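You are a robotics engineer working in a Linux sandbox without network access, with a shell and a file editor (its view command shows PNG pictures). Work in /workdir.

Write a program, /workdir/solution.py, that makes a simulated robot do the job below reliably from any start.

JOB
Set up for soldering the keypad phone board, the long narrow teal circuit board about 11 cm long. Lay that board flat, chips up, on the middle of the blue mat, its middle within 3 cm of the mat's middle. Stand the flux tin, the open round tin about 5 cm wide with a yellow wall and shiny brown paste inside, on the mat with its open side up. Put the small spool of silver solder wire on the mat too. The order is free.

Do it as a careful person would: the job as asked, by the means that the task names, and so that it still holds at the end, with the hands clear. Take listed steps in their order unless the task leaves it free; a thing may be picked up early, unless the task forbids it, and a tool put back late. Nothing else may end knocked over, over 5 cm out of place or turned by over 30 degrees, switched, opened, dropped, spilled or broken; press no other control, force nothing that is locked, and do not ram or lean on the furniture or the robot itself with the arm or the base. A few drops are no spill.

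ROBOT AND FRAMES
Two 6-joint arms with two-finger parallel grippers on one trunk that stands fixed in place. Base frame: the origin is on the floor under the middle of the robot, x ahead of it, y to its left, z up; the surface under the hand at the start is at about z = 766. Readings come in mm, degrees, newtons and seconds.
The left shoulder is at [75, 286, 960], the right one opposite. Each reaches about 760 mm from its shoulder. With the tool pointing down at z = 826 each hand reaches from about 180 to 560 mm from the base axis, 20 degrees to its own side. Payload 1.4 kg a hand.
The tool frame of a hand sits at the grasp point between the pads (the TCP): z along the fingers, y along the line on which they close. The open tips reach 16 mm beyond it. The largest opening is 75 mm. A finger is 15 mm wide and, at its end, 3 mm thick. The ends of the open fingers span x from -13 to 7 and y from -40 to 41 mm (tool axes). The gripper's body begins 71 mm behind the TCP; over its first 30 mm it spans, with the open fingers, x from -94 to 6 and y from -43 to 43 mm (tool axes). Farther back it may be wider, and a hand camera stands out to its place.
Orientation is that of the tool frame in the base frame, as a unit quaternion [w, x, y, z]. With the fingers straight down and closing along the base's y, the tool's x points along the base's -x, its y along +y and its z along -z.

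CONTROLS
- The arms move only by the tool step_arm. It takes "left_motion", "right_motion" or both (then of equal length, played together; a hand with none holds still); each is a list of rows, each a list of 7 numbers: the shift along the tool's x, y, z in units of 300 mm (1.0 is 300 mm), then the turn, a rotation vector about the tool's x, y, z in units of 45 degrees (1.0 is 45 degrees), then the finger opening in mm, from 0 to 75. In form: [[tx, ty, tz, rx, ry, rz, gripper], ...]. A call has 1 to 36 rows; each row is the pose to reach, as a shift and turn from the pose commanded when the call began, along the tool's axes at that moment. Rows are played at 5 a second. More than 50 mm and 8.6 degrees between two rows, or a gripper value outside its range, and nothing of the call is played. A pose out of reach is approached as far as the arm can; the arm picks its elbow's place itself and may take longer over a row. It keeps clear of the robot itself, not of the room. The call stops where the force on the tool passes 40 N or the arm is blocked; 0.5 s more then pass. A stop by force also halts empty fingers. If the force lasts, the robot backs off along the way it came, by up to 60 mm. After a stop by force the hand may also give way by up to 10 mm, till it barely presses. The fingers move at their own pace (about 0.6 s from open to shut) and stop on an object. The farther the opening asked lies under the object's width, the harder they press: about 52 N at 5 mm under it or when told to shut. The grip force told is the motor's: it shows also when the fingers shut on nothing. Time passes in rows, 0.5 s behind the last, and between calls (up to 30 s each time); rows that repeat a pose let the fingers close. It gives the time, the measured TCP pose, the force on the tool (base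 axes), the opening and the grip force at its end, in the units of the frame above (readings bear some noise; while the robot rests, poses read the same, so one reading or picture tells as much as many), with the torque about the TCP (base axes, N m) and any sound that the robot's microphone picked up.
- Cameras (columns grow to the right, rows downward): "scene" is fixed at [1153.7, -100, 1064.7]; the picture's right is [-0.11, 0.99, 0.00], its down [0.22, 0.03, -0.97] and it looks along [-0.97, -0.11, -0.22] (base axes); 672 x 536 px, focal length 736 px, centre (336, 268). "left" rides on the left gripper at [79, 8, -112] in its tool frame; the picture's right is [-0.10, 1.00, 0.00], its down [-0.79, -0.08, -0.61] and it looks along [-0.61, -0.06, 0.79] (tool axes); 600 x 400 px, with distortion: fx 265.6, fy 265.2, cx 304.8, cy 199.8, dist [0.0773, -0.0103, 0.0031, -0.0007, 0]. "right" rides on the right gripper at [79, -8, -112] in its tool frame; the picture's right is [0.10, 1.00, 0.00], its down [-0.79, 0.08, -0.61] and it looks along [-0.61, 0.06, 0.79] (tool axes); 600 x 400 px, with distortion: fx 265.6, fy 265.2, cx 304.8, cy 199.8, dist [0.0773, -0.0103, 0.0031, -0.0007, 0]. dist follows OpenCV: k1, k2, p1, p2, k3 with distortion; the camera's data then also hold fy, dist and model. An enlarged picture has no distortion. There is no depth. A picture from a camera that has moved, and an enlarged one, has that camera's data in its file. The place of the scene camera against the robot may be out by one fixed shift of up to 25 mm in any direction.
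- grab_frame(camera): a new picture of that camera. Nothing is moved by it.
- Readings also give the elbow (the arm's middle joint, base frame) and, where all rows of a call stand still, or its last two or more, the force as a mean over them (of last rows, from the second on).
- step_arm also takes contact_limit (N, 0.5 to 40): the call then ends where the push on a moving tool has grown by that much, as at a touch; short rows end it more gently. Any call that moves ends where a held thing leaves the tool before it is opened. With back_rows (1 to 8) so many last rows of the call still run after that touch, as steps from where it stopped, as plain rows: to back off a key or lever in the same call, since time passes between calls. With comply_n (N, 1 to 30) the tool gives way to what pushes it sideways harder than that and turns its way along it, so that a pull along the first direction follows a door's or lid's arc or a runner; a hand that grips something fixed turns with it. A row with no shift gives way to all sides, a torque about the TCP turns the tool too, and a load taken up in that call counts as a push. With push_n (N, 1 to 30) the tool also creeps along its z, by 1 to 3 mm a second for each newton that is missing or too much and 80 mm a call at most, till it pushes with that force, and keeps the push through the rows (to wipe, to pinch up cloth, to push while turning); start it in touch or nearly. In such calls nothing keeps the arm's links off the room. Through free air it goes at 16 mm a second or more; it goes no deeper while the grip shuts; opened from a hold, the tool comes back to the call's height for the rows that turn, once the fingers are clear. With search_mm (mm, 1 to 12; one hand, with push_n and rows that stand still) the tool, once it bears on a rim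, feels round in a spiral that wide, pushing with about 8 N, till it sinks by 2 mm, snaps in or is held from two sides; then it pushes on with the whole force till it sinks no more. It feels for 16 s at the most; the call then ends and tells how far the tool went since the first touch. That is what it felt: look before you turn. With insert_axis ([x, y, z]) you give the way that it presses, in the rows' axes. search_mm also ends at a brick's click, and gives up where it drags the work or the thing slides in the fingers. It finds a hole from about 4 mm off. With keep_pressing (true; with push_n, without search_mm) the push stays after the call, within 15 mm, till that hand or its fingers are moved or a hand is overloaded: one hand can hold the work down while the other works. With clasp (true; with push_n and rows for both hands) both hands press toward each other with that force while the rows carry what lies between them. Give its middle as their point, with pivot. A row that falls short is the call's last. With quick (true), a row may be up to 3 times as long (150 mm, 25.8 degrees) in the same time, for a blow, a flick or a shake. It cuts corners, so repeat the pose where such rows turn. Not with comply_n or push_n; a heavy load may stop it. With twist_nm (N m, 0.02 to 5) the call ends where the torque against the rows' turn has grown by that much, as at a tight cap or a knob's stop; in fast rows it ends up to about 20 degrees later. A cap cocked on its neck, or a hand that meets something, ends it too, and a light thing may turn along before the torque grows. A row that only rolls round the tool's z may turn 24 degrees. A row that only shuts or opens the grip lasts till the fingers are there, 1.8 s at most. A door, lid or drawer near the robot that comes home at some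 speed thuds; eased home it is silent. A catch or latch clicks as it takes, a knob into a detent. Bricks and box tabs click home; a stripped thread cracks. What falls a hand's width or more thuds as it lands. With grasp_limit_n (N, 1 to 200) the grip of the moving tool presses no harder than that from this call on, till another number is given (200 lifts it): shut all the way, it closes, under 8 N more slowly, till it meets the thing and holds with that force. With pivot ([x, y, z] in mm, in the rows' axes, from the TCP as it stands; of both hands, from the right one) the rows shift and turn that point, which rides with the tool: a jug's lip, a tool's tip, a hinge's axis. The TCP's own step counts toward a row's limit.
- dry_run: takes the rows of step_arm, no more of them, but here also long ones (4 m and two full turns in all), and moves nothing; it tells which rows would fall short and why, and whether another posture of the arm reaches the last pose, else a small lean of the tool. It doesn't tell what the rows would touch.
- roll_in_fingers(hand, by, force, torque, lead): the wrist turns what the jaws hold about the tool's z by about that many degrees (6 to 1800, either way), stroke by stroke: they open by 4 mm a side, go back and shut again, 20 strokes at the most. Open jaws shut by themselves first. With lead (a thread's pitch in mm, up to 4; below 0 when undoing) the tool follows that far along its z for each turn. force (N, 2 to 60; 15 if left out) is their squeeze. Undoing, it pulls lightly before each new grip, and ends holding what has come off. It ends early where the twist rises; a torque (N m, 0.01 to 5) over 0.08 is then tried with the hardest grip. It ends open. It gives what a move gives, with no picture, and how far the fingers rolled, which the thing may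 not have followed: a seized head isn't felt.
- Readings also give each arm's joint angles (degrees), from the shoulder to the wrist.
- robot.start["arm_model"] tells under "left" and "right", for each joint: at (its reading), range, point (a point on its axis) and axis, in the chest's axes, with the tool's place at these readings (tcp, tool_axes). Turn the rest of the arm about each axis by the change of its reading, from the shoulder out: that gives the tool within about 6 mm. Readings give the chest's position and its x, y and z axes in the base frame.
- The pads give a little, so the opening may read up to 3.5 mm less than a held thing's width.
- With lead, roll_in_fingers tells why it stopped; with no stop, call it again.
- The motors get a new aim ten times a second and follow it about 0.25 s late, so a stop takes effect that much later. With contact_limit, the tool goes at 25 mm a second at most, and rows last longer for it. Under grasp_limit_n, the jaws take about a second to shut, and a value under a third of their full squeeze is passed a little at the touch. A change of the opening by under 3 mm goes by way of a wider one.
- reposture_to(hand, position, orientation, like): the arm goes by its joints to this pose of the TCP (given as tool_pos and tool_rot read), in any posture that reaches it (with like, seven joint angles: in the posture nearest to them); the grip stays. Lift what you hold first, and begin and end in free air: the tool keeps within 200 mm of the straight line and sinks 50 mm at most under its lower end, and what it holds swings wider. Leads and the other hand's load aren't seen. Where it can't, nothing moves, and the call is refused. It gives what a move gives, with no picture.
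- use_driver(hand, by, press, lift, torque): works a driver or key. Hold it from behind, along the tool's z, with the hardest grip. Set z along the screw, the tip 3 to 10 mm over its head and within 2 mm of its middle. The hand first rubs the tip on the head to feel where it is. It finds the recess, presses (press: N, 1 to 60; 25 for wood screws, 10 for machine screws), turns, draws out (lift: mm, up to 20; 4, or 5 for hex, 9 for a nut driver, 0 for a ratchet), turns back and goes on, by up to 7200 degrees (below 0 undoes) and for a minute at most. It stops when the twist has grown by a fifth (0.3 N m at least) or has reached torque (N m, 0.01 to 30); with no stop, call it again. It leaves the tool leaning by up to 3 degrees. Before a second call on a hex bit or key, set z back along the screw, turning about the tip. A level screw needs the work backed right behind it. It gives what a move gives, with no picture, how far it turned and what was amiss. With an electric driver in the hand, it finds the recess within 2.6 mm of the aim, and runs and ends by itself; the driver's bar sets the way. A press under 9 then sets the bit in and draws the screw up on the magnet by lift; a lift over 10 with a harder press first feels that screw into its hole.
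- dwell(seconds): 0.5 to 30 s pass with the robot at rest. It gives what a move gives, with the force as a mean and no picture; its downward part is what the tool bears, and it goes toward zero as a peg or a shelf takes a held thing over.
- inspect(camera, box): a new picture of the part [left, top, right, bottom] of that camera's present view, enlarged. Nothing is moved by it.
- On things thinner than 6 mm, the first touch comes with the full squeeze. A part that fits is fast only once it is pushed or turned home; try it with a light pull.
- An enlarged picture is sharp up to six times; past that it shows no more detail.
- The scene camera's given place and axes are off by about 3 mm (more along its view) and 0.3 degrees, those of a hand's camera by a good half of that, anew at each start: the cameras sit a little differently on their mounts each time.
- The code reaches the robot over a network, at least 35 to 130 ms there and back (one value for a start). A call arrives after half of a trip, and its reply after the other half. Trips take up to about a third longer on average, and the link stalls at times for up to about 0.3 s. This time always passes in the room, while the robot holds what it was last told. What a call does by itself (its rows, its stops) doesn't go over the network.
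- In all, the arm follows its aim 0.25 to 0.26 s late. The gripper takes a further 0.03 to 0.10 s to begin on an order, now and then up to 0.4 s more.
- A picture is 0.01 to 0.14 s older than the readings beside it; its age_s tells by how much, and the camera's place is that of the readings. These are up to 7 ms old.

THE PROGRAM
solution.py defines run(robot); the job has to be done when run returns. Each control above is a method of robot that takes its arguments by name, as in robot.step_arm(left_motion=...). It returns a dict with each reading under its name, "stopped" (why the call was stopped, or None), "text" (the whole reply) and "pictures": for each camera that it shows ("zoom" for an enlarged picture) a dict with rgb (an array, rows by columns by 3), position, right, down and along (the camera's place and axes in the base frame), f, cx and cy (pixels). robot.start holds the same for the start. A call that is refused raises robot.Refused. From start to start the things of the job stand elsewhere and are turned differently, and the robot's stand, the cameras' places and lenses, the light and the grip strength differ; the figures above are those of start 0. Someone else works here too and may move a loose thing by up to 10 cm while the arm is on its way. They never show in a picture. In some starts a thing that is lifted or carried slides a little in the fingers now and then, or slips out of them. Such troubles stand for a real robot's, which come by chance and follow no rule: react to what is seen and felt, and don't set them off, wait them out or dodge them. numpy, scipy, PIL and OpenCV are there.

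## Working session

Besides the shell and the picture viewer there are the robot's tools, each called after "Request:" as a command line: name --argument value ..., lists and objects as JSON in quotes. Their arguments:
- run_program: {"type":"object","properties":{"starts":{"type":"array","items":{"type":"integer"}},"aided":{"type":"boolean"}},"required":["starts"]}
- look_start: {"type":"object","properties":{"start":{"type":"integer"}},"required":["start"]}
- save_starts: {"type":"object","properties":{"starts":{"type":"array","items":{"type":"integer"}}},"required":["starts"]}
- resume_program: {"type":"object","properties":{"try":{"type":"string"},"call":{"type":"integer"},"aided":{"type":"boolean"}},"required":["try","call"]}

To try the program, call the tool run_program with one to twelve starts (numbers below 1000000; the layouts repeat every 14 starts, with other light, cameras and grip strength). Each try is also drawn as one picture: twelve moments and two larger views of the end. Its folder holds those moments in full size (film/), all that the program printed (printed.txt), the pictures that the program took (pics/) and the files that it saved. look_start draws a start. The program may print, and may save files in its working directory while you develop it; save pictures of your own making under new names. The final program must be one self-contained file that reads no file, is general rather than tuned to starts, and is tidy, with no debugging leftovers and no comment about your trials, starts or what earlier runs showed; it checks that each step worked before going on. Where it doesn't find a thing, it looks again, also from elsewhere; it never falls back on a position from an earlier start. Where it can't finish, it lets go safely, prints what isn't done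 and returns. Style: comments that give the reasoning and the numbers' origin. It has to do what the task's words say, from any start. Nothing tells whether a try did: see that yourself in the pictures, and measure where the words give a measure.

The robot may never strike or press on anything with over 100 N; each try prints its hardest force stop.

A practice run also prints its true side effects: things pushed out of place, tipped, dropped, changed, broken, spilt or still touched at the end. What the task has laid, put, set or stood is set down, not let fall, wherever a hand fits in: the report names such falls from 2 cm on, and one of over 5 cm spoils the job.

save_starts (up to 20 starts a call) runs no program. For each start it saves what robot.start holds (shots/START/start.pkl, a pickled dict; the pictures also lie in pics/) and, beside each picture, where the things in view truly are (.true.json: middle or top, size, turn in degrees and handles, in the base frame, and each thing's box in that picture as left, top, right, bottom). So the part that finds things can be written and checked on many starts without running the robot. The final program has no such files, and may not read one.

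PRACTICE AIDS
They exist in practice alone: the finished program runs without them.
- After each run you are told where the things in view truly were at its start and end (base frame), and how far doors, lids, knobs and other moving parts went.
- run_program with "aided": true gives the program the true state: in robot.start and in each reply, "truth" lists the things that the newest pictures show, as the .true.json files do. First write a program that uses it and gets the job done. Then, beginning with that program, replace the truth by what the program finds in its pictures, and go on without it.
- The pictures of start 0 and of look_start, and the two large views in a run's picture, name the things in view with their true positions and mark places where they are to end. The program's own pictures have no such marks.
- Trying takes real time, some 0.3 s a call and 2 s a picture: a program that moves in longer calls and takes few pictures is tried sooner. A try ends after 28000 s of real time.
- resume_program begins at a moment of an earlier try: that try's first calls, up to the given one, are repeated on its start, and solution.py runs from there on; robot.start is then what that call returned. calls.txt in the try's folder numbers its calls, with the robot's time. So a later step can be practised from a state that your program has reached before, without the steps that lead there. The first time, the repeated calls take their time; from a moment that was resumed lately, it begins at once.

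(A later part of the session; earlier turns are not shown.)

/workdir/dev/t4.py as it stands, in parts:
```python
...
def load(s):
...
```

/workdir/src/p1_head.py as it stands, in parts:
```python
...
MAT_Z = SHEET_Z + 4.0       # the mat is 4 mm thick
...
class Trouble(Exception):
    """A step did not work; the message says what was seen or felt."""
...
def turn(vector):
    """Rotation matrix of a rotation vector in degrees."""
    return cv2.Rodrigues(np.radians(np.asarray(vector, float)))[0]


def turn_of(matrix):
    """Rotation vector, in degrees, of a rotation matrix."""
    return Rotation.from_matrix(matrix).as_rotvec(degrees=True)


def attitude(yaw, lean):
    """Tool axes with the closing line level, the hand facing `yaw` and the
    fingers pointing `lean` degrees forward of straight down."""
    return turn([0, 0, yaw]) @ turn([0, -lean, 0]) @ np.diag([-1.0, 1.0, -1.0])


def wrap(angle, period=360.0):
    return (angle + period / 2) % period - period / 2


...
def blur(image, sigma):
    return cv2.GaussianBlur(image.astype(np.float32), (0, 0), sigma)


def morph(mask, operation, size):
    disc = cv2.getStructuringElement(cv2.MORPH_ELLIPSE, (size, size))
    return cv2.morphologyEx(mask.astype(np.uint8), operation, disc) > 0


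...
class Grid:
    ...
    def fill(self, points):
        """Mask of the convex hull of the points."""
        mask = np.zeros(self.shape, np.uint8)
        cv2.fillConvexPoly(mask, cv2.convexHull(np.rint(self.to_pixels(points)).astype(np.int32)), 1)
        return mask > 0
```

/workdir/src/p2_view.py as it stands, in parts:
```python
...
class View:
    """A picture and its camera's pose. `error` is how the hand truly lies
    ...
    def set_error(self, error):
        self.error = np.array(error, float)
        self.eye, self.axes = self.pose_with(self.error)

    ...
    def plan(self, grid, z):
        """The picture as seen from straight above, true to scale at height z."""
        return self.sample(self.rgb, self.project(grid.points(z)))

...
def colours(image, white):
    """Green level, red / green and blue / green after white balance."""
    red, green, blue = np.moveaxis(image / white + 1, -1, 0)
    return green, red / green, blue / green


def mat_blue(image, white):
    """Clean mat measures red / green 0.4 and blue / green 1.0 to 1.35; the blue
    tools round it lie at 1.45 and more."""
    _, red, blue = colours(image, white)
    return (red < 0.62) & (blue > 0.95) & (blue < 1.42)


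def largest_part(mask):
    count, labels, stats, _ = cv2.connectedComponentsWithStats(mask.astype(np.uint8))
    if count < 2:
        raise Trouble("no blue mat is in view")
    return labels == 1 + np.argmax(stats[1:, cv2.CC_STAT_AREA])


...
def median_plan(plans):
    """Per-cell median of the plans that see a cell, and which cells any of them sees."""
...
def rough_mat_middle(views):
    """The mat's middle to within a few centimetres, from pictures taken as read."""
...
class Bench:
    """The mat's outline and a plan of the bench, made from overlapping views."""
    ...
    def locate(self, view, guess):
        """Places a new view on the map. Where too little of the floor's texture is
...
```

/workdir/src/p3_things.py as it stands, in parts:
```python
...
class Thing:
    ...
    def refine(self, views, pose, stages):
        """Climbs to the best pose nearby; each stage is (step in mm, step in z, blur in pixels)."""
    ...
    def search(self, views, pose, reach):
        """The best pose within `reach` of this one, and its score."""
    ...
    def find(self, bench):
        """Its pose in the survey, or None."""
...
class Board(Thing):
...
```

View /workdir/view/a.png

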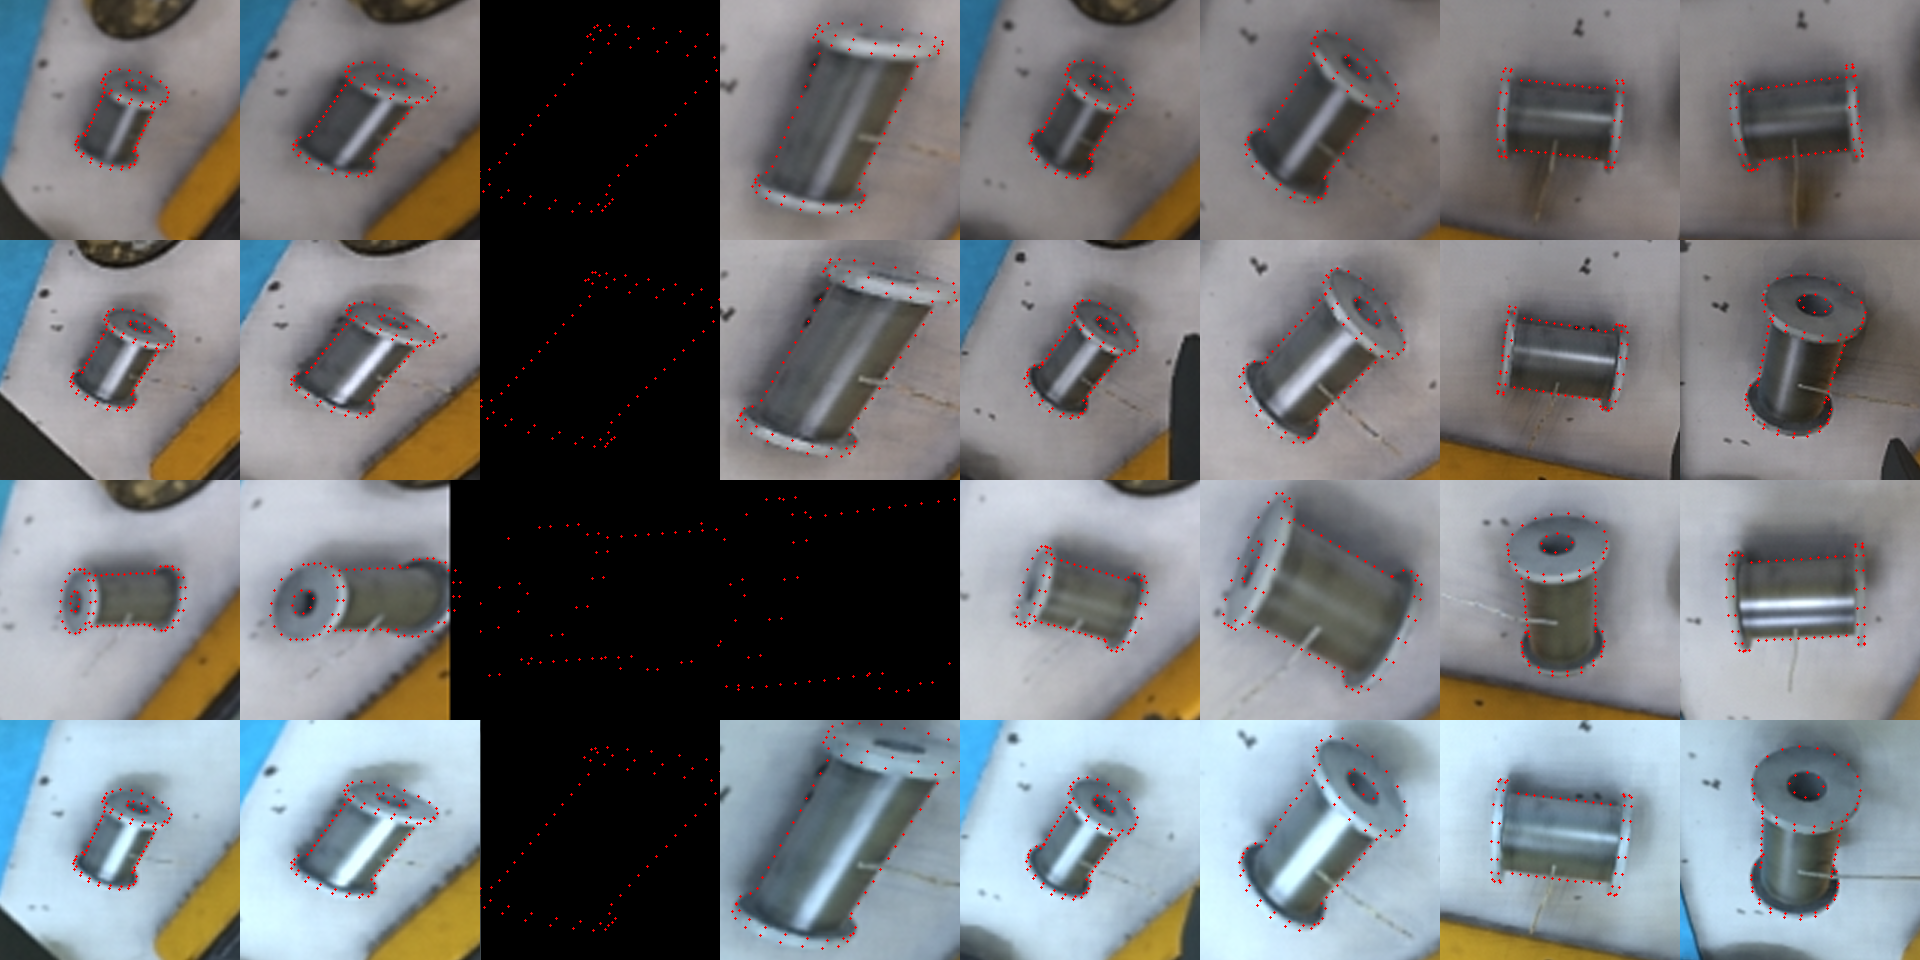

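```bash
cd /workdir; cat > src/p4_arm.py <<'E'
# ------------------------------------------------------------------- the arm

class Arm:
    """One arm: its kinematics, its moves and its camera. Poses are the hand's true
    ones on the map; `error` (see View) turns them into readings and back."""
    OPEN = 75.0

    def __init__(self, robot, side):
        self.robot, self.side, self.reply = robot, side, robot.start
        model = robot.start["arm_model"][side]
        chest, origin = np.array(robot.start["chest axes"]).T, np.array(robot.start["chest position"])
        used = np.any(model["axis"], axis=1)
        self.rest, self.limits = np.array(model["at"])[used], np.array(model["range"])[used]
        self.pivots = np.array(model["point"])[used] @ chest.T + origin
        self.hinges = np.array(model["axis"])[used] @ chest.T
        self.rest_tool = chest @ model["tcp"] + origin, chest @ np.array(model["tool_axes"]).T
        self.used, self.opening, self.error = used, self.OPEN, np.zeros(6)

    def read(self, name):
        return np.array(self.reply[self.side + "_" + name], float)

    @property
    def gap(self):
        return float(self.read("finger_gap"))

    @property
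    def joints(self):
        return self.read("joint angles")[self.used]

    @property
    def reading(self):
        return self.read("tool_pos"), Rotation.from_quat(np.roll(self.read("tool_rot"), -1)).as_matrix()

    @property
    def pose(self):
        position, axes = self.reading
        return position + self.error[:3], turn(self.error[3:]) @ axes

    def forward(self, joints):
        """The tool's position and axes at these joint angles, and their Jacobian."""
        spin, shift, pivots, hinges = np.eye(3), np.zeros(3), [], []
        for hinge, pivot, angle in zip(self.hinges, self.pivots, joints - self.rest):
            pivots.append(spin @ pivot + shift)
            hinges.append(spin @ hinge)
            step = turn(hinge * angle)
            spin, shift = spin @ step, shift + spin @ (pivot - step @ pivot)
        position = spin @ self.rest_tool[0] + shift
        return position, spin @ self.rest_tool[1], np.hstack([np.cross(hinges, position - pivots), hinges]).T

    def inverse(self, position, axes):
        """Joint angles for a true pose, in the arm's present posture; None if it is out of reach."""
        joints = self.joints
        # The model is a few mm off the readings; working from the present pose cancels that.
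        modelled, now = self.forward(joints), self.pose
        position = modelled[0] + position - now[0]
        axes = modelled[1] @ now[1].T @ axes
        weights = np.array([1, 1, 1, 200, 200, 200])     # a radian counts as 200 mm, the hand's length
        for _ in range(40):
            at, spin, jacobian = self.forward(joints)
            miss = weights * np.r_[position - at, cv2.Rodrigues(axes @ spin.T)[0].ravel()]
            if np.linalg.norm(miss) < 0.1:
                return joints
            jacobian = weights[:, None] * jacobian
            step = np.degrees(np.linalg.solve(jacobian.T @ jacobian + 25 * np.eye(6), jacobian.T @ miss))
            joints = np.clip(joints + step * min(1, 25 / np.abs(step).max()), *self.limits.T)
        return None

    def reaches(self, position, axes):
        """Whether a pose is in reach, with room for the corrections: 4 degrees from
        every joint's stop, and the elbow bent by at least 22."""
        joints = self.inverse(position, axes)
        return joints is not None and joints[2] > 22 and np.abs(joints[:, None] - self.limits).min() > 4

    def play(self, rows, **options):
        rows = [[*map(float, row), float(self.opening)] for row in rows]
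        self.reply = self.robot.step_arm(**{self.side + "_motion": rows}, **options)
        return self.reply["stopped"]

    def move(self, position, axes, stride=25.0, **options):
        """One move, `stride` mm a row. It runs straight in the joint angles, so it stays
        in reach all the way. Returns why it was stopped, or None."""
        first, last = self.joints, self.inverse(position, axes)
        if last is None:
            raise Trouble("the hand cannot reach (%.0f, %.0f, %.0f)" % tuple(position))
        origin, spin, _ = self.forward(first)
        path = [self.forward(joints) for joints in np.linspace(first, last, 9)]
        path = np.array([np.r_[spin.T @ (at - origin), turn_of(spin.T @ axes)] for at, axes, _ in path])
        # A degree of turn counts as 4 mm; a call takes 36 rows, of which the last two stand still.
        longest = np.linalg.norm(np.diff(path, axis=0) * [1, 1, 1, 4, 4, 4], axis=1).max()
        count = int(np.clip(np.ceil(8 * longest / stride), 1, 34))
        shares = np.minimum(np.arange(1, count + 3) / count, 1)
        rows = np.transpose([np.interp(shares, np.linspace(0, 1, 9), column) for column in path.T])
        return self.play(rows / [300, 300, 300, 45, 45, 45], **options)

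    def settle(self, position, axes, within=1.5, stride=25.0):
        """Moves there, and repeats what the joints' friction held back."""
        for _ in range(5):
            stopped = self.move(position, axes, stride)
            if stopped:
                raise Trouble("the arm was stopped: " + stopped)
            at, spin = self.pose
            if np.linalg.norm(position - at) < within and np.linalg.norm(turn_of(axes @ spin.T)) < within / 2:
                return

    def grip(self, opening, **options):
        self.opening = opening
        return self.play(np.zeros((4, 6)), **options)

    def look(self):
        view = View(self.robot.grab_frame(camera=self.side)["pictures"][self.side], self.reading, self.gap)
        view.set_error(self.error)
        return view


E
cat > dev/x1.py <<'E'
import pickle
np.set_printoptions(precision=1,suppress=True,linewidth=170)
def zoom(robot,p,tag,half=60):
    cam=robot.start['pictures']['scene']; d=p-cam['position']; z=d@cam['along']
    u=cam['cx']+cam['f']*(d@cam['right'])/z; v=cam['cy']+cam['f']*(d@cam['down'])/z
    w=cam['f']*half/z
    r=robot.inspect(camera='scene',box=[int(u-w),int(v-w*.7),int(u+w),int(v+w*.5)])
    cv2.imwrite(tag+'.png',r['pictures']['zoom']['rgb'][:,:,::-1])
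def run(robot):
    log=open('log.txt','w')
    def P(*a): print(*a,file=log,flush=True)
    L,A=Arm(robot,'left'),Arm(robot,'right')
    sv=[View(robot.start['pictures']['scene'])]+[View(robot.start['pictures'][a.side],a.reading,a.gap) for a in (L,A)]
    M=rough_mat_middle(sv)
    lp=L.pose[0]
    for p in ((lp[0]-20,lp[1],max(lp[2],1000)),(190,max(lp[1],120),1005),(180,300,1005)): L.move(np.array(p),attitude(0,0))
    def lean_for(p,yaw): return next(attitude(yaw,l) for l in range(0,50,5) if A.reaches(p,attitude(yaw,l)))
    V=[]
    for dx,dy,z,yaw in [(-170,0,1000,0),(-130,-90,970,0),(-10,-70,920,0),(-10,70,910,0),(-130,140,950,20),(-60,190,900,30)]:
        p=np.array((M[0]+dx,M[1]+dy,z)); A.move(p,lean_for(p,yaw)); V.append(A.look()); P('survey',A.pose[0]-p)
    B=Bench(V,M); A.error=V[-1].error
    th=Board(); pose=th.find(B); P('board',pose,'mid',B.middle)
    play=A.play
    def logged(rows,**o):
        r=play(rows,**o); P('    play',len(rows),np.array(rows[-1])*[300,300,300,45,45,45],o,'->',r,A.pose[0],turn_of(A.pose[1]@R.T),'F',A.read('wrist_force'),'gap',A.gap,A.read('finger_force'),A.joints); return r
    A.play=logged
    def look(tag,held=False):
        v=A.look(); ok=B.locate(v,A.error); A.error=v.error
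        q,sc=th.search([v],pose,6)
        if held: q,sc=th.refine([v],q,[(1,2,2.),(.5,1,1.),(.3,.4,0.)])
        P(tag,ok,v.stat,'err',v.error,'hand',A.pose[0],turn_of(A.pose[1]@R.T),'thing',q,round(sc,2)); return q
    yaw=wrap(pose[3],180)
    lean=next(l for l in range(0,50,3) if A.reaches(pose[:3]+[0,0,60],attitude(yaw,l))); R=attitude(yaw,lean); P('lean',lean)
    depth=16*np.cos(np.radians(lean))+7*np.sin(np.radians(lean))
    A.opening=56
    A.settle(pose[:3]+[0,0,60],R,4); pose=look('hover')
    A.settle(pose[:3]+[0,0,depth+14],R,1.5); pose=look('low')
    A.settle(pose[:3]+[0,0,depth+6],R,1.5); pose=look('lower'); zoom(robot,pose[:3],'z0')
    for k in range(6):
        at=A.pose[0]
        A.move(np.r_[pose[:2],at[2]-3],R,2); look('down%d'%k)
    zoom(robot,pose[:3],'z1')
    A.grip(0,grasp_limit_n=20); look('shut'); zoom(robot,pose[:3],'z2')
    A.settle(pose[:3]+[0,0,depth+12],R,2,stride=5); look('lifted',True); zoom(robot,pose[:3],'z3')
    goal=np.r_[B.middle+[0,10],MAT_Z]; R0=R
    for s in np.linspace(0,1,4)[1:]:
        R=attitude(yaw+25*s,lean); A.move(pose[:3]+(goal-pose[:3])*s+[0,0,depth+12],R,10)
    A.settle(goal+[0,0,depth+12],R,2); pose=np.r_[goal,pose[3]+25]; look('over',True)
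    A.move(goal+[0,0,depth-25],R,3,contact_limit=4); look('set',True); zoom(robot,pose[:3],'z4')
    A.grip(52); look('open')
    A.settle(goal+[0,0,depth+40],R,4,stride=8); look('up')
E
cat > mk.sh <<'E'
#!/bin/bash
cd /workdir; cat src/p1_head.py src/p2_view.py src/p3_things.py src/p4_arm.py "$@" > solution.py; python -c "import solution"
E
chmod +x mk.sh; ./mk.sh dev/x1.py
```

```text
(no output)
```

Request:
run_program --starts '[0]' --aided true

```text
start 0: the program ran to its end; ended at 81 s after 58 calls; force stops 0; side effects: none; picture: runs/004_start0/film.png
truly, at the start (base frame, mm): keypad phone board middle [451.0, -78.0, 771.0], turned -90.0 degrees; soldering mat middle [464.0, -178.0, 768.0], turned -83.0 degrees; flux tin middle [354.0, 17.0, 772.0], turned -162.0 degrees; solder spool middle [419.0, 43.0, 781.0], turned -90.0 degrees; hot air wand middle [332.0, 181.0, 902.0], turned -96.0 degrees; red test plug middle [330.0, 132.0, 811.0], turned -99.0 degrees; black test plug middle [321.0, 142.0, 805.0], turned -99.0 degrees; sim holder middle [350.0, -126.0, 772.0], turned -83.0 degrees; soldering iron middle [317.0, -237.0, 776.0], turned -23.0 degrees; shield can middle [374.0, -134.0, 772.0], turned -83.0 degrees; phone main board middle [372.0, -117.0, 771.0], turned -83.0 degrees; meter range dial middle [374.0, 143.0, 802.0], turned to -0.0 degrees (shut -120.0, open 120.0); meter max button middle [408.0, 112.0, 802.0], slid to -0.0 (shut 0.0, open 2.0); iron temperature knob middle [301.0, 262.0, 849.0], turned to 0.0 degrees (shut -120.0, open 120.0); multimeter middle [407.0, 136.0, 781.0], turned -99.0 degrees; meter hold button middle [416.0, 163.0, 798.0], slid to -0.0 (shut 0.0, open 2.0)
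truly, at the end (base frame, mm): keypad phone board middle [462.0, -173.0, 771.0], turned -64.0 degrees; soldering mat middle [464.0, -178.0, 768.0], turned -83.0 degrees; flux tin middle [354.0, 17.0, 772.0], turned -162.0 degrees; solder spool middle [419.0, 43.0, 781.0], turned -90.0 degrees; desoldering braid reel middle [567.0, -162.0, 775.0], turned -90.0 degrees; shield can middle [374.0, -134.0, 772.0], turned -83.0 degrees; cleaning toothbrush middle [535.0, -254.0, 777.0], turned -73.0 degrees; phone main board middle [372.0, -117.0, 771.0], turned -83.0 degrees; contact eraser middle [516.0, -277.0, 773.0], turned -90.0 degrees; sim holder middle [350.0, -126.0, 772.0], turned -83.0 degrees; dirty usb cable middle [403.0, -317.0, 771.0]; brass heat sink middle [540.0, -34.0, 774.0], turned -90.0 degrees; soldering iron middle [316.0, -237.0, 776.0], turned -23.0 degrees; brown usb plug middle [630.0, -179.0, 770.0], turned -88.0 degrees; rubber block middle [548.0, -322.0, 778.0], turned -100.0 degrees; red backing film middle [415.0, -340.0, 770.0], turned -90.0 degrees
truly, parts that move: meter range dial turns from -120 (shut) to 120 (open) degrees: -0 at the start, -0 to -0 on the way, -0 at the end; meter max button slides from 0 (shut) to 2 (open) mm: -0 at the start, -0 to -0 on the way, -0 at the end; iron temperature knob turns from -120 (shut) to 120 (open) degrees: 0 at the start, 0 to 0 on the way, 0 at the end; meter hold button slides from 0 (shut) to 2 (open) mm: -0 at the start, -0 to -0 on the way, -0 at the end; iron switch slides from 0 (shut) to 12 (open) mm: -0 at the start, -0 to -0 on the way, -0 at the end; air flow knob turns from -120 (shut) to 120 (open) degrees: -120 at the start, -120 to -120 on the way, -120 at the end; hot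 air switch slides from 0 (shut) to 12 (open) mm: -0 at the start, -0 to -0 on the way, -0 at the end; uv torch button slides from 0 (shut) to 2 (open) mm: -0 at the start, -0 to -0 on the way, -0 at the end
```

```bash
cd /workdir/runs/004_start0; cat log.txt; python -c "
import cv2,numpy as np
I=[cv2.resize(cv2.imread(f'z{k}.png'),(600,360)) for k in range(5)]; I.append(I[0]*0)
cv2.imwrite('/workdir/view/a.png',np.vstack([np.hstack(I[:3]),np.hstack(I[3:])]))"
```

```text
survey [ 3.   0.8 -0.4]
survey [-1.9 -1.5  4.6]
survey [-4.3 -0.7 -1.3]
survey [ 2.1  1.8 -0.3]
survey [ 1.4  1.4 -6.4]
survey [-3.6 -2.1  7.3]
board [447.  -85.1 770.5   0. ] mid [ 454.8 -188.4]
lean 0
    play 10 [ -11.9 -136.4   75.3    2.8    7.    28.6] {} -> None [452.2 -81.6 833.8] [ 0.2 -1.3  0.5] F [-1.3 -0.6  0.7] gap 55.9 0.0 [26.4 59.4 48.4 73.4 91.3 24.7]
    play 3 [ 5.2 -3.2  3.3  0.2  1.3  0.5] {} -> None [445.4 -84.6 827.7] [-0.3  0.6  0.1] F [-4.8 -1.4  1.2] gap 55.9 0.0 [26.4 60.1 49.  74.2 91.  25.1]
hover True (70, 86) err [-5.3  0.  -2.1  1.7 -2.9 -1.2] hand [447.7 -87.7 828.2] [-0.6 -0.4  0.1] thing [447.  -85.1 770.5   0. ] 0.72
    play 4 [-0.6  3.7 27.6 -0.6  0.4  0.1] {} -> None [448.9 -86.2 803.1] [-0.1 -0.4 -0.1] F [0.3 0.5 1.3] gap 55.9 0.0 [26.3 61.4 52.2 69.4 90.5 25.2]
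    play 3 [ 1.8  1.2  2.7 -0.1  0.4 -0.1] {} -> None [447.1 -85.4 800.4] [ 0.3 -0.1 -0.2] F [ 0.2 -0.3  0.8] gap 55.9 0.1 [26.3 61.3 53.  68.9 90.  25.3]
low True (56, 64) err [-5.3 -1.  -1.8  1.5 -2.9 -1.3] hand [447.1 -86.4 800.7] [ 0.2 -0.1 -0.3] thing [447.  -85.1 770.5   0. ] 0.72
    play 3 [-0.3  1.5  8.2  0.2  0.1 -0.3] {} -> None [446.8 -85.5 792.3] [-0.1  0.2 -0.1] F [ 1.  -0.3  0.3] gap 55.9 0.0 [26.4 62.4 53.  68.1 90.  25.3]
lower True (47, 60) err [-4.6 -1.9 -1.7  1.6 -2.9 -1.4] hand [447.5 -86.4 792.4] [ 0.   0.2 -0.3] thing [447.  -85.1 770.5   0. ] 0.73
    play 4 [ 0.3  1.4  3.   0.  -0.2 -0.3] {} -> None [447.5 -85.6 791.2] [ 0.3  0.  -0.1] F [ 0.4 -0.3  1.6] gap 55.9 0.0 [26.5 62.4 53.2 67.7 90.  25.3]
down0 True (47, 61) err [-4.3 -2.4 -1.7  1.5 -2.8 -1.5] hand [447.8 -86.1 791.2] [ 0.1  0.1 -0.2] thing [447.  -85.1 770.5   0. ] 0.73
    play 4 [ 0.6  1.1  3.   0.1 -0.1 -0.2] {} -> None [446.7 -85.  787. ] [-0.1  0.1 -0. ] F [-3.4 -2.4  1.3] gap 55.9 0.1 [26.8 62.7 53.6 67.1 90.2 25.3]
down1 True (44, 54) err [-4.4 -2.3 -2.   1.5 -2.7 -1.6] hand [446.6 -84.9 786.7] [-0.1  0.2 -0.1] thing [447.  -85.1 770.5   0. ] 0.72
    play 4 [-0.6 -0.1  3.  -0.1 -0.2 -0.1] {} -> None [447.2 -84.5 784.5] [-0.1  0.2 -0.1] F [-4.1 -2.9  1.1] gap 55.9 0.0 [26.8 63.  53.6 66.7 90.2 25.3]
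down2 True (40, 53) err [-4.6 -2.1 -1.6  1.7 -2.8 -1.5] hand [447.  -84.3 784.9] [ 0.1  0.  -0. ] thing [447.4 -85.1 770.5  -0.5] 0.73
    play 4 [-0.2 -0.7  3.   0.1 -0.  -0. ] {} -> None [447.3 -84.6 784.8] [ 0.1 -0.1 -0. ] F [ 0.4 -0.5  3.6] gap 55.9 0.1 [26.7 62.9 53.6 66.7 90.2 25.2]
down3 True (42, 53) err [-4.7 -1.7 -1.9  1.5 -2.6 -1.5] hand [447.2 -84.2 784.5] [-0.1  0.1 -0.1] thing [447.  -85.1 770.5  -0.5] 0.72
    play 4 [ 0.  -0.7  3.  -0.1 -0.1 -0.1] {} -> None [447.2 -84.4 784.2] [ 0.1  0.1 -0.1] F [5.  1.8 4.5] gap 55.9 0.1 [26.6 62.7 54.2 66.2 90.  25.1]
down4 True (40, 52) err [-4.6 -1.6 -1.6  1.5 -2.6 -1.5] hand [447.3 -84.3 784.5] [ 0.1  0.1 -0. ] thing [447.  -85.1 770.5  -0.5] 0.72
    play 4 [ 0.2 -0.7  3.   0.1 -0.1 -0. ] {} -> None [447.2 -84.3 784.3] [ 0.2 -0.  -0. ] F [8.1 3.2 5.5] gap 55.9 0.0 [26.6 62.6 54.3 66.1 90.  25.1]
down5 True (41, 54) err [-4.5 -1.5 -1.6  1.5 -2.6 -1.5] hand [447.3 -84.2 784.3] [ 0.2  0.  -0. ] thing [447.  -85.1 770.5  -0.5] 0.72
    play 4 [0. 0. 0. 0. 0. 0.] {'grasp_limit_n': 20} -> None [447.7 -85.  784.5] [ 0.2 -0.5  0.1] F [1.9 1.1 4.5] gap 36.8 19.3 [26.6 61.8 55.8 64.8 90.2 25. ]
shut True (41, 54) err [-4.8 -1.7 -1.2  1.6 -2.7 -1.5] hand [447.4 -85.2 784.9] [ 0.3 -0.7  0.1] thing [447.4 -87.3 770.5   0.5] 0.71
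    play 5 [  0.9  -0.1 -13.5   0.3   0.7   0.1] {} -> None [445.  -86.5 786.1] [-0.1  0.4  0.1] F [-4.3 -3.   0.6] gap 36.8 19.2 [26.6 62.4 54.6 66.5 90.2 24.9]
    play 5 [ -1.4   1.  -12.5  -0.1  -0.4   0.1] {} -> None [445.3 -85.9 794.6] [-0.3  0.6  0.1] F [-3.8 -2.2 -1.4] gap 36.8 19.6 [26.6 62.5 52.4 69.  90.2 24.9]
    play 4 [-1.5  0.7 -4.  -0.3 -0.6  0.1] {} -> None [446.4 -85.4 796.9] [-0.3  0.6  0.2] F [-3.  -2.3 -1.4] gap 36.8 19.5 [26.7 62.5 51.9 69.3 90.2 24.9]
lifted True (48, 64) err [-4.4 -2.2 -2.1  1.6 -2.9 -1.5] hand [446.8 -85.9 796. ] [-0.2  0.5  0.2] thing [448.1 -87.6 779.5   0.6] 0.74
    play 7 [ -1.8 -30.4  -1.5  -0.2  -0.5  -8.1] {} -> None [ 448.2 -113.4  795.7] [-0.2  0.2 -0.6] F [ 9.9  5.1 -1.7] gap 36.8 19.4 [24.4 59.5 57.8 66.3 90.5 15.1]
    play 7 [  1.6 -34.1  -1.5  -0.2  -0.3  -8.9] {} -> None [ 452.  -148.7  796.9] [ 0.2 -0.1 -0. ] F [ 3.7  1.8 -1.1] gap 36.8 19.7 [21.1 56.3 63.5 63.3 90.5  2.8]
    play 7 [  6.7 -29.1  -0.4   0.1   0.1  -8.3] {} -> None [ 455.7 -177.7  798.9] [-0.1  0.  -0. ] F [ 5.1  2.4 -2. ] gap 36.8 19.4 [18.4 54.7 66.2 62.4 90.8 -8. ]
    play 3 [ 1.1 -0.2  1.  -0.1 -0.1 -0. ] {} -> None [ 454.2 -178.2  798.2] [ 0.  -0.1  0.3] F [ 4.7  1.6 -1.1] gap 36.8 20.0 [18.4 54.1 67.4 61.6 90.7 -8.4]
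over True (43, 50) err [-7.2 -1.6 -1.9  1.3 -2.8 -1.2] hand [ 451.4 -177.6  798.4] [-0.3  0.   0.6] thing [ 453.2 -179.5  782.6   25.7] 0.73
    play 15 [-4.7 -2.1 37.2 -0.3 -0.1  0.6] {'contact_limit': 4} -> stopped in row 6 (right hand): the force on the tool changed by as much as was asked; the commanded pose now lies on the row's line, as far along as the tool got [ 456.4 -177.5  795.5] [-0.1 -1.1  0.6] F [-0.7 -0.4  0.4] gap 36.8 19.6 [18.3 54.3 67.6 60.2 90.7 -8.5]
set True (42, 47) err [-7.3 -1.6 -1.3  1.3 -2.8 -1.2] hand [ 456.3 -177.5  796.1] [-0.  -1.1  0.6] thing [ 457.8 -179.4  781.4   25.9] 0.71
    play 4 [0. 0. 0. 0. 0. 0.] {} -> None [ 455.5 -177.7  795.2] [-0.1 -1.   0.6] F [ 2.9  1.1 -0.5] gap 51.2 0.1 [18.3 54.2 67.8 60.  90.7 -8.5]
open True (40, 47) err [-7.4 -1.8 -1.4  1.3 -2.8 -1.2] hand [ 455.4 -177.9  795.1] [-0.  -1.   0.6] thing [ 457.8 -179.9  770.    25.9] 0.71
    play 6 [  1.9  -0.4 -30.8  -0.5   0.9   0.6] {} -> None [ 451.8 -179.5  818.1] [-0.3  0.9  0.4] F [-0.8  0.6 -1.8] gap 51.2 0.0 [18.1 53.8 63.7 66.6 90.5 -8.4]
    play 4 [-2.5 -0.3 -8.1  0.1 -0.9  0.4] {} -> None [ 455.8 -178.9  828. ] [-0.1  0.   0.2] F [ 2.8  0.9 -2.3] gap 51.2 0.0 [18.1 53.1 62.5 67.6 90.5 -8.4]
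up True (56, 73) err [-7.  -1.2 -2.2  1.2 -2.8 -1.1] hand [ 456.2 -178.3  827.2] [-0.2  0.   0.3] thing [ 457.8 -179.5  770.    25.9] 0.73
```

View /workdir/view/a.png

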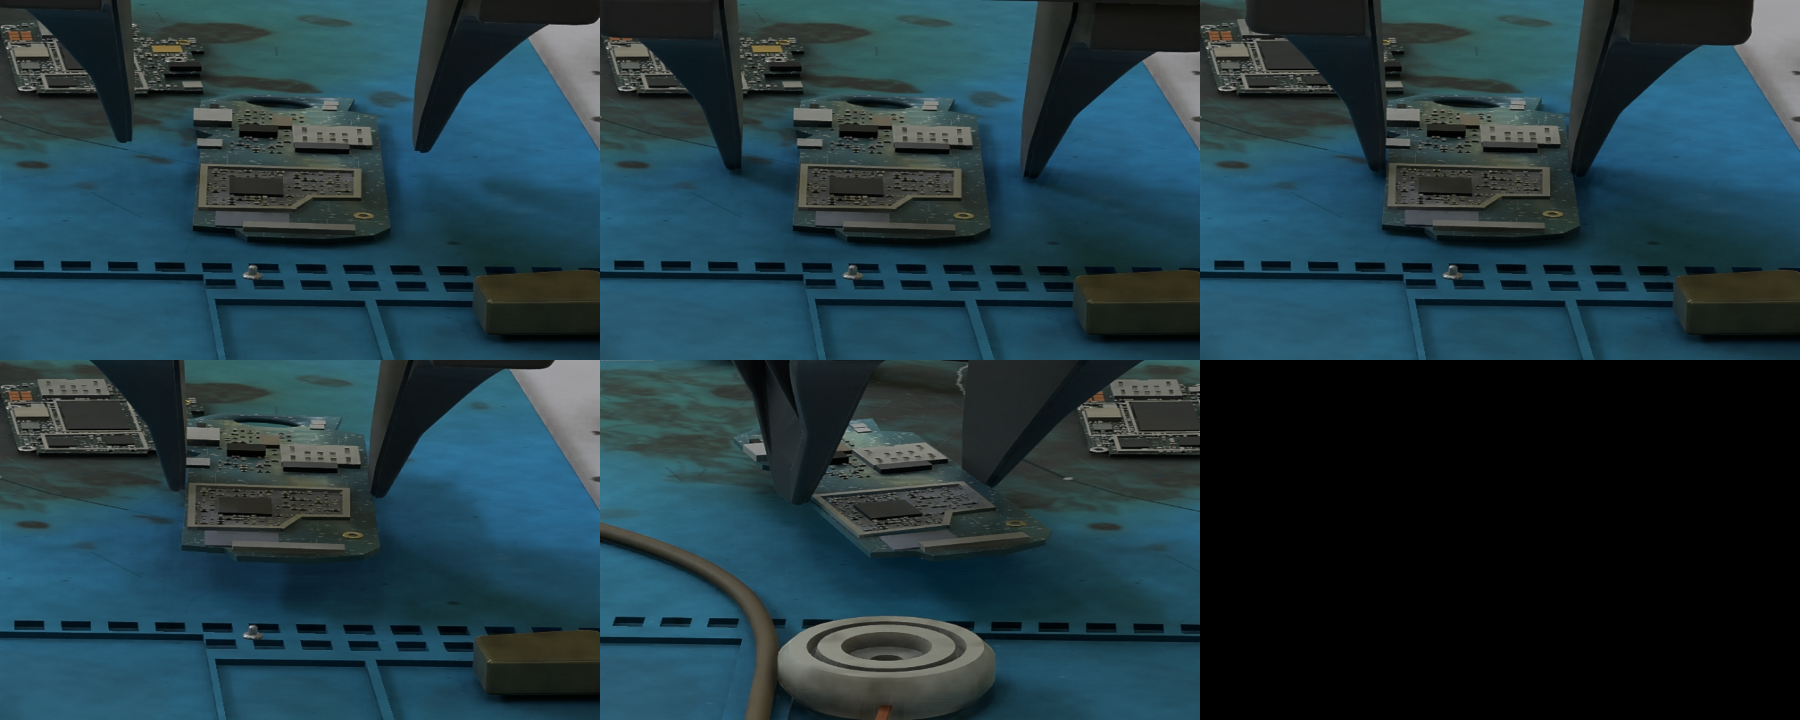

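```bash
cd /workdir/dev; cat > t5.py <<'E'
from t4 import *
rows=[]
for s in (0,4,5,7):
    B,V=load(s)
    image,seen=median_plan([v.plan(B.grid,B.floor_z+2) for v in B.views])
    g,r,b=colours(blur(image,.7),B.white)
    c=np.log(r/b).astype('f4')
    th=cv2.morphologyEx(c,cv2.MORPH_TOPHAT,cv2.getStructuringElement(cv2.MORPH_ELLIPSE,(11,11)))
    thin=(th>0.35)&(B.inset>2)
    long=np.zeros_like(thin)
    for a in range(0,180,10):
        k=np.zeros((25,25),'u1'); d=12*np.array([np.cos(np.radians(a)),np.sin(np.radians(a))])
        cv2.line(k,tuple(np.rint(12-d).astype(int)),tuple(np.rint(12+d).astype(int)),1)
        long|=cv2.morphologyEx(thin.astype('u1'),cv2.MORPH_OPEN,k)>0
    a=image[:,:,::-1].astype('u1').copy(); a[thin]=(0,255,255); a[long]=(0,0,255)
    image,seen=median_plan([v.plan(B.grid,MAT_Z) for v in B.views])
    m=image[:,:,::-1].astype('u1').copy()
    blue = morph(seen & mat_blue(image, B.white), cv2.MORPH_OPEN, 5)
    mat = largest_part(morph(blue, cv2.MORPH_CLOSE, 13)); m[mat]=m[mat]//2+np.uint8([0,100,0])
    mat2=morph(mat,cv2.MORPH_OPEN,25); m[mat2]=m[mat2]//2+np.uint8([0,0,100])
    print(cv2.minAreaRect(B.grid.xy[mat].astype('f4')),cv2.minAreaRect(B.grid.xy[mat2].astype('f4')), B.grid.xy[B.grid.fill(B.grid.xy[mat2])].mean(0))
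    rows.append(np.vstack([a[90:430,80:500],m[90:430,80:500]]))
cv2.imwrite('/workdir/view/a.png',np.hstack(rows))
E
python t5.py
```

```text
((455.3528137207031, -188.2735595703125), (281.8377380371094, 337.4267272949219), 5.194429397583008) ((454.0245361328125, -187.03591918945312), (281.8318786621094, 333.2308044433594), 4.635463237762451) [ 454.1 -182.5]
((458.513916015625, -124.8135986328125), (281.17645263671875, 336.2540588378906), 6.115503787994385) ((456.03253173828125, -124.8115234375), (281.50518798828125, 332.1963806152344), 5.1021647453308105) [ 456.4 -120.5]
((504.478759765625, -134.51763916015625), (281.5029296875, 336.29620361328125), 4.969740390777588) ((503.8817443847656, -133.20802307128906), (281.1131286621094, 332.54632568359375), 4.740510940551758) [ 503.7 -129. ]
((453.0240478515625, -84.55754089355469), (282.3807373046875, 335.6783142089844), 4.548042297363281) ((453.00592041015625, -83.25787353515625), (281.6670837402344, 333.084228515625), 4.548041820526123) [453.5 -80.5]
```

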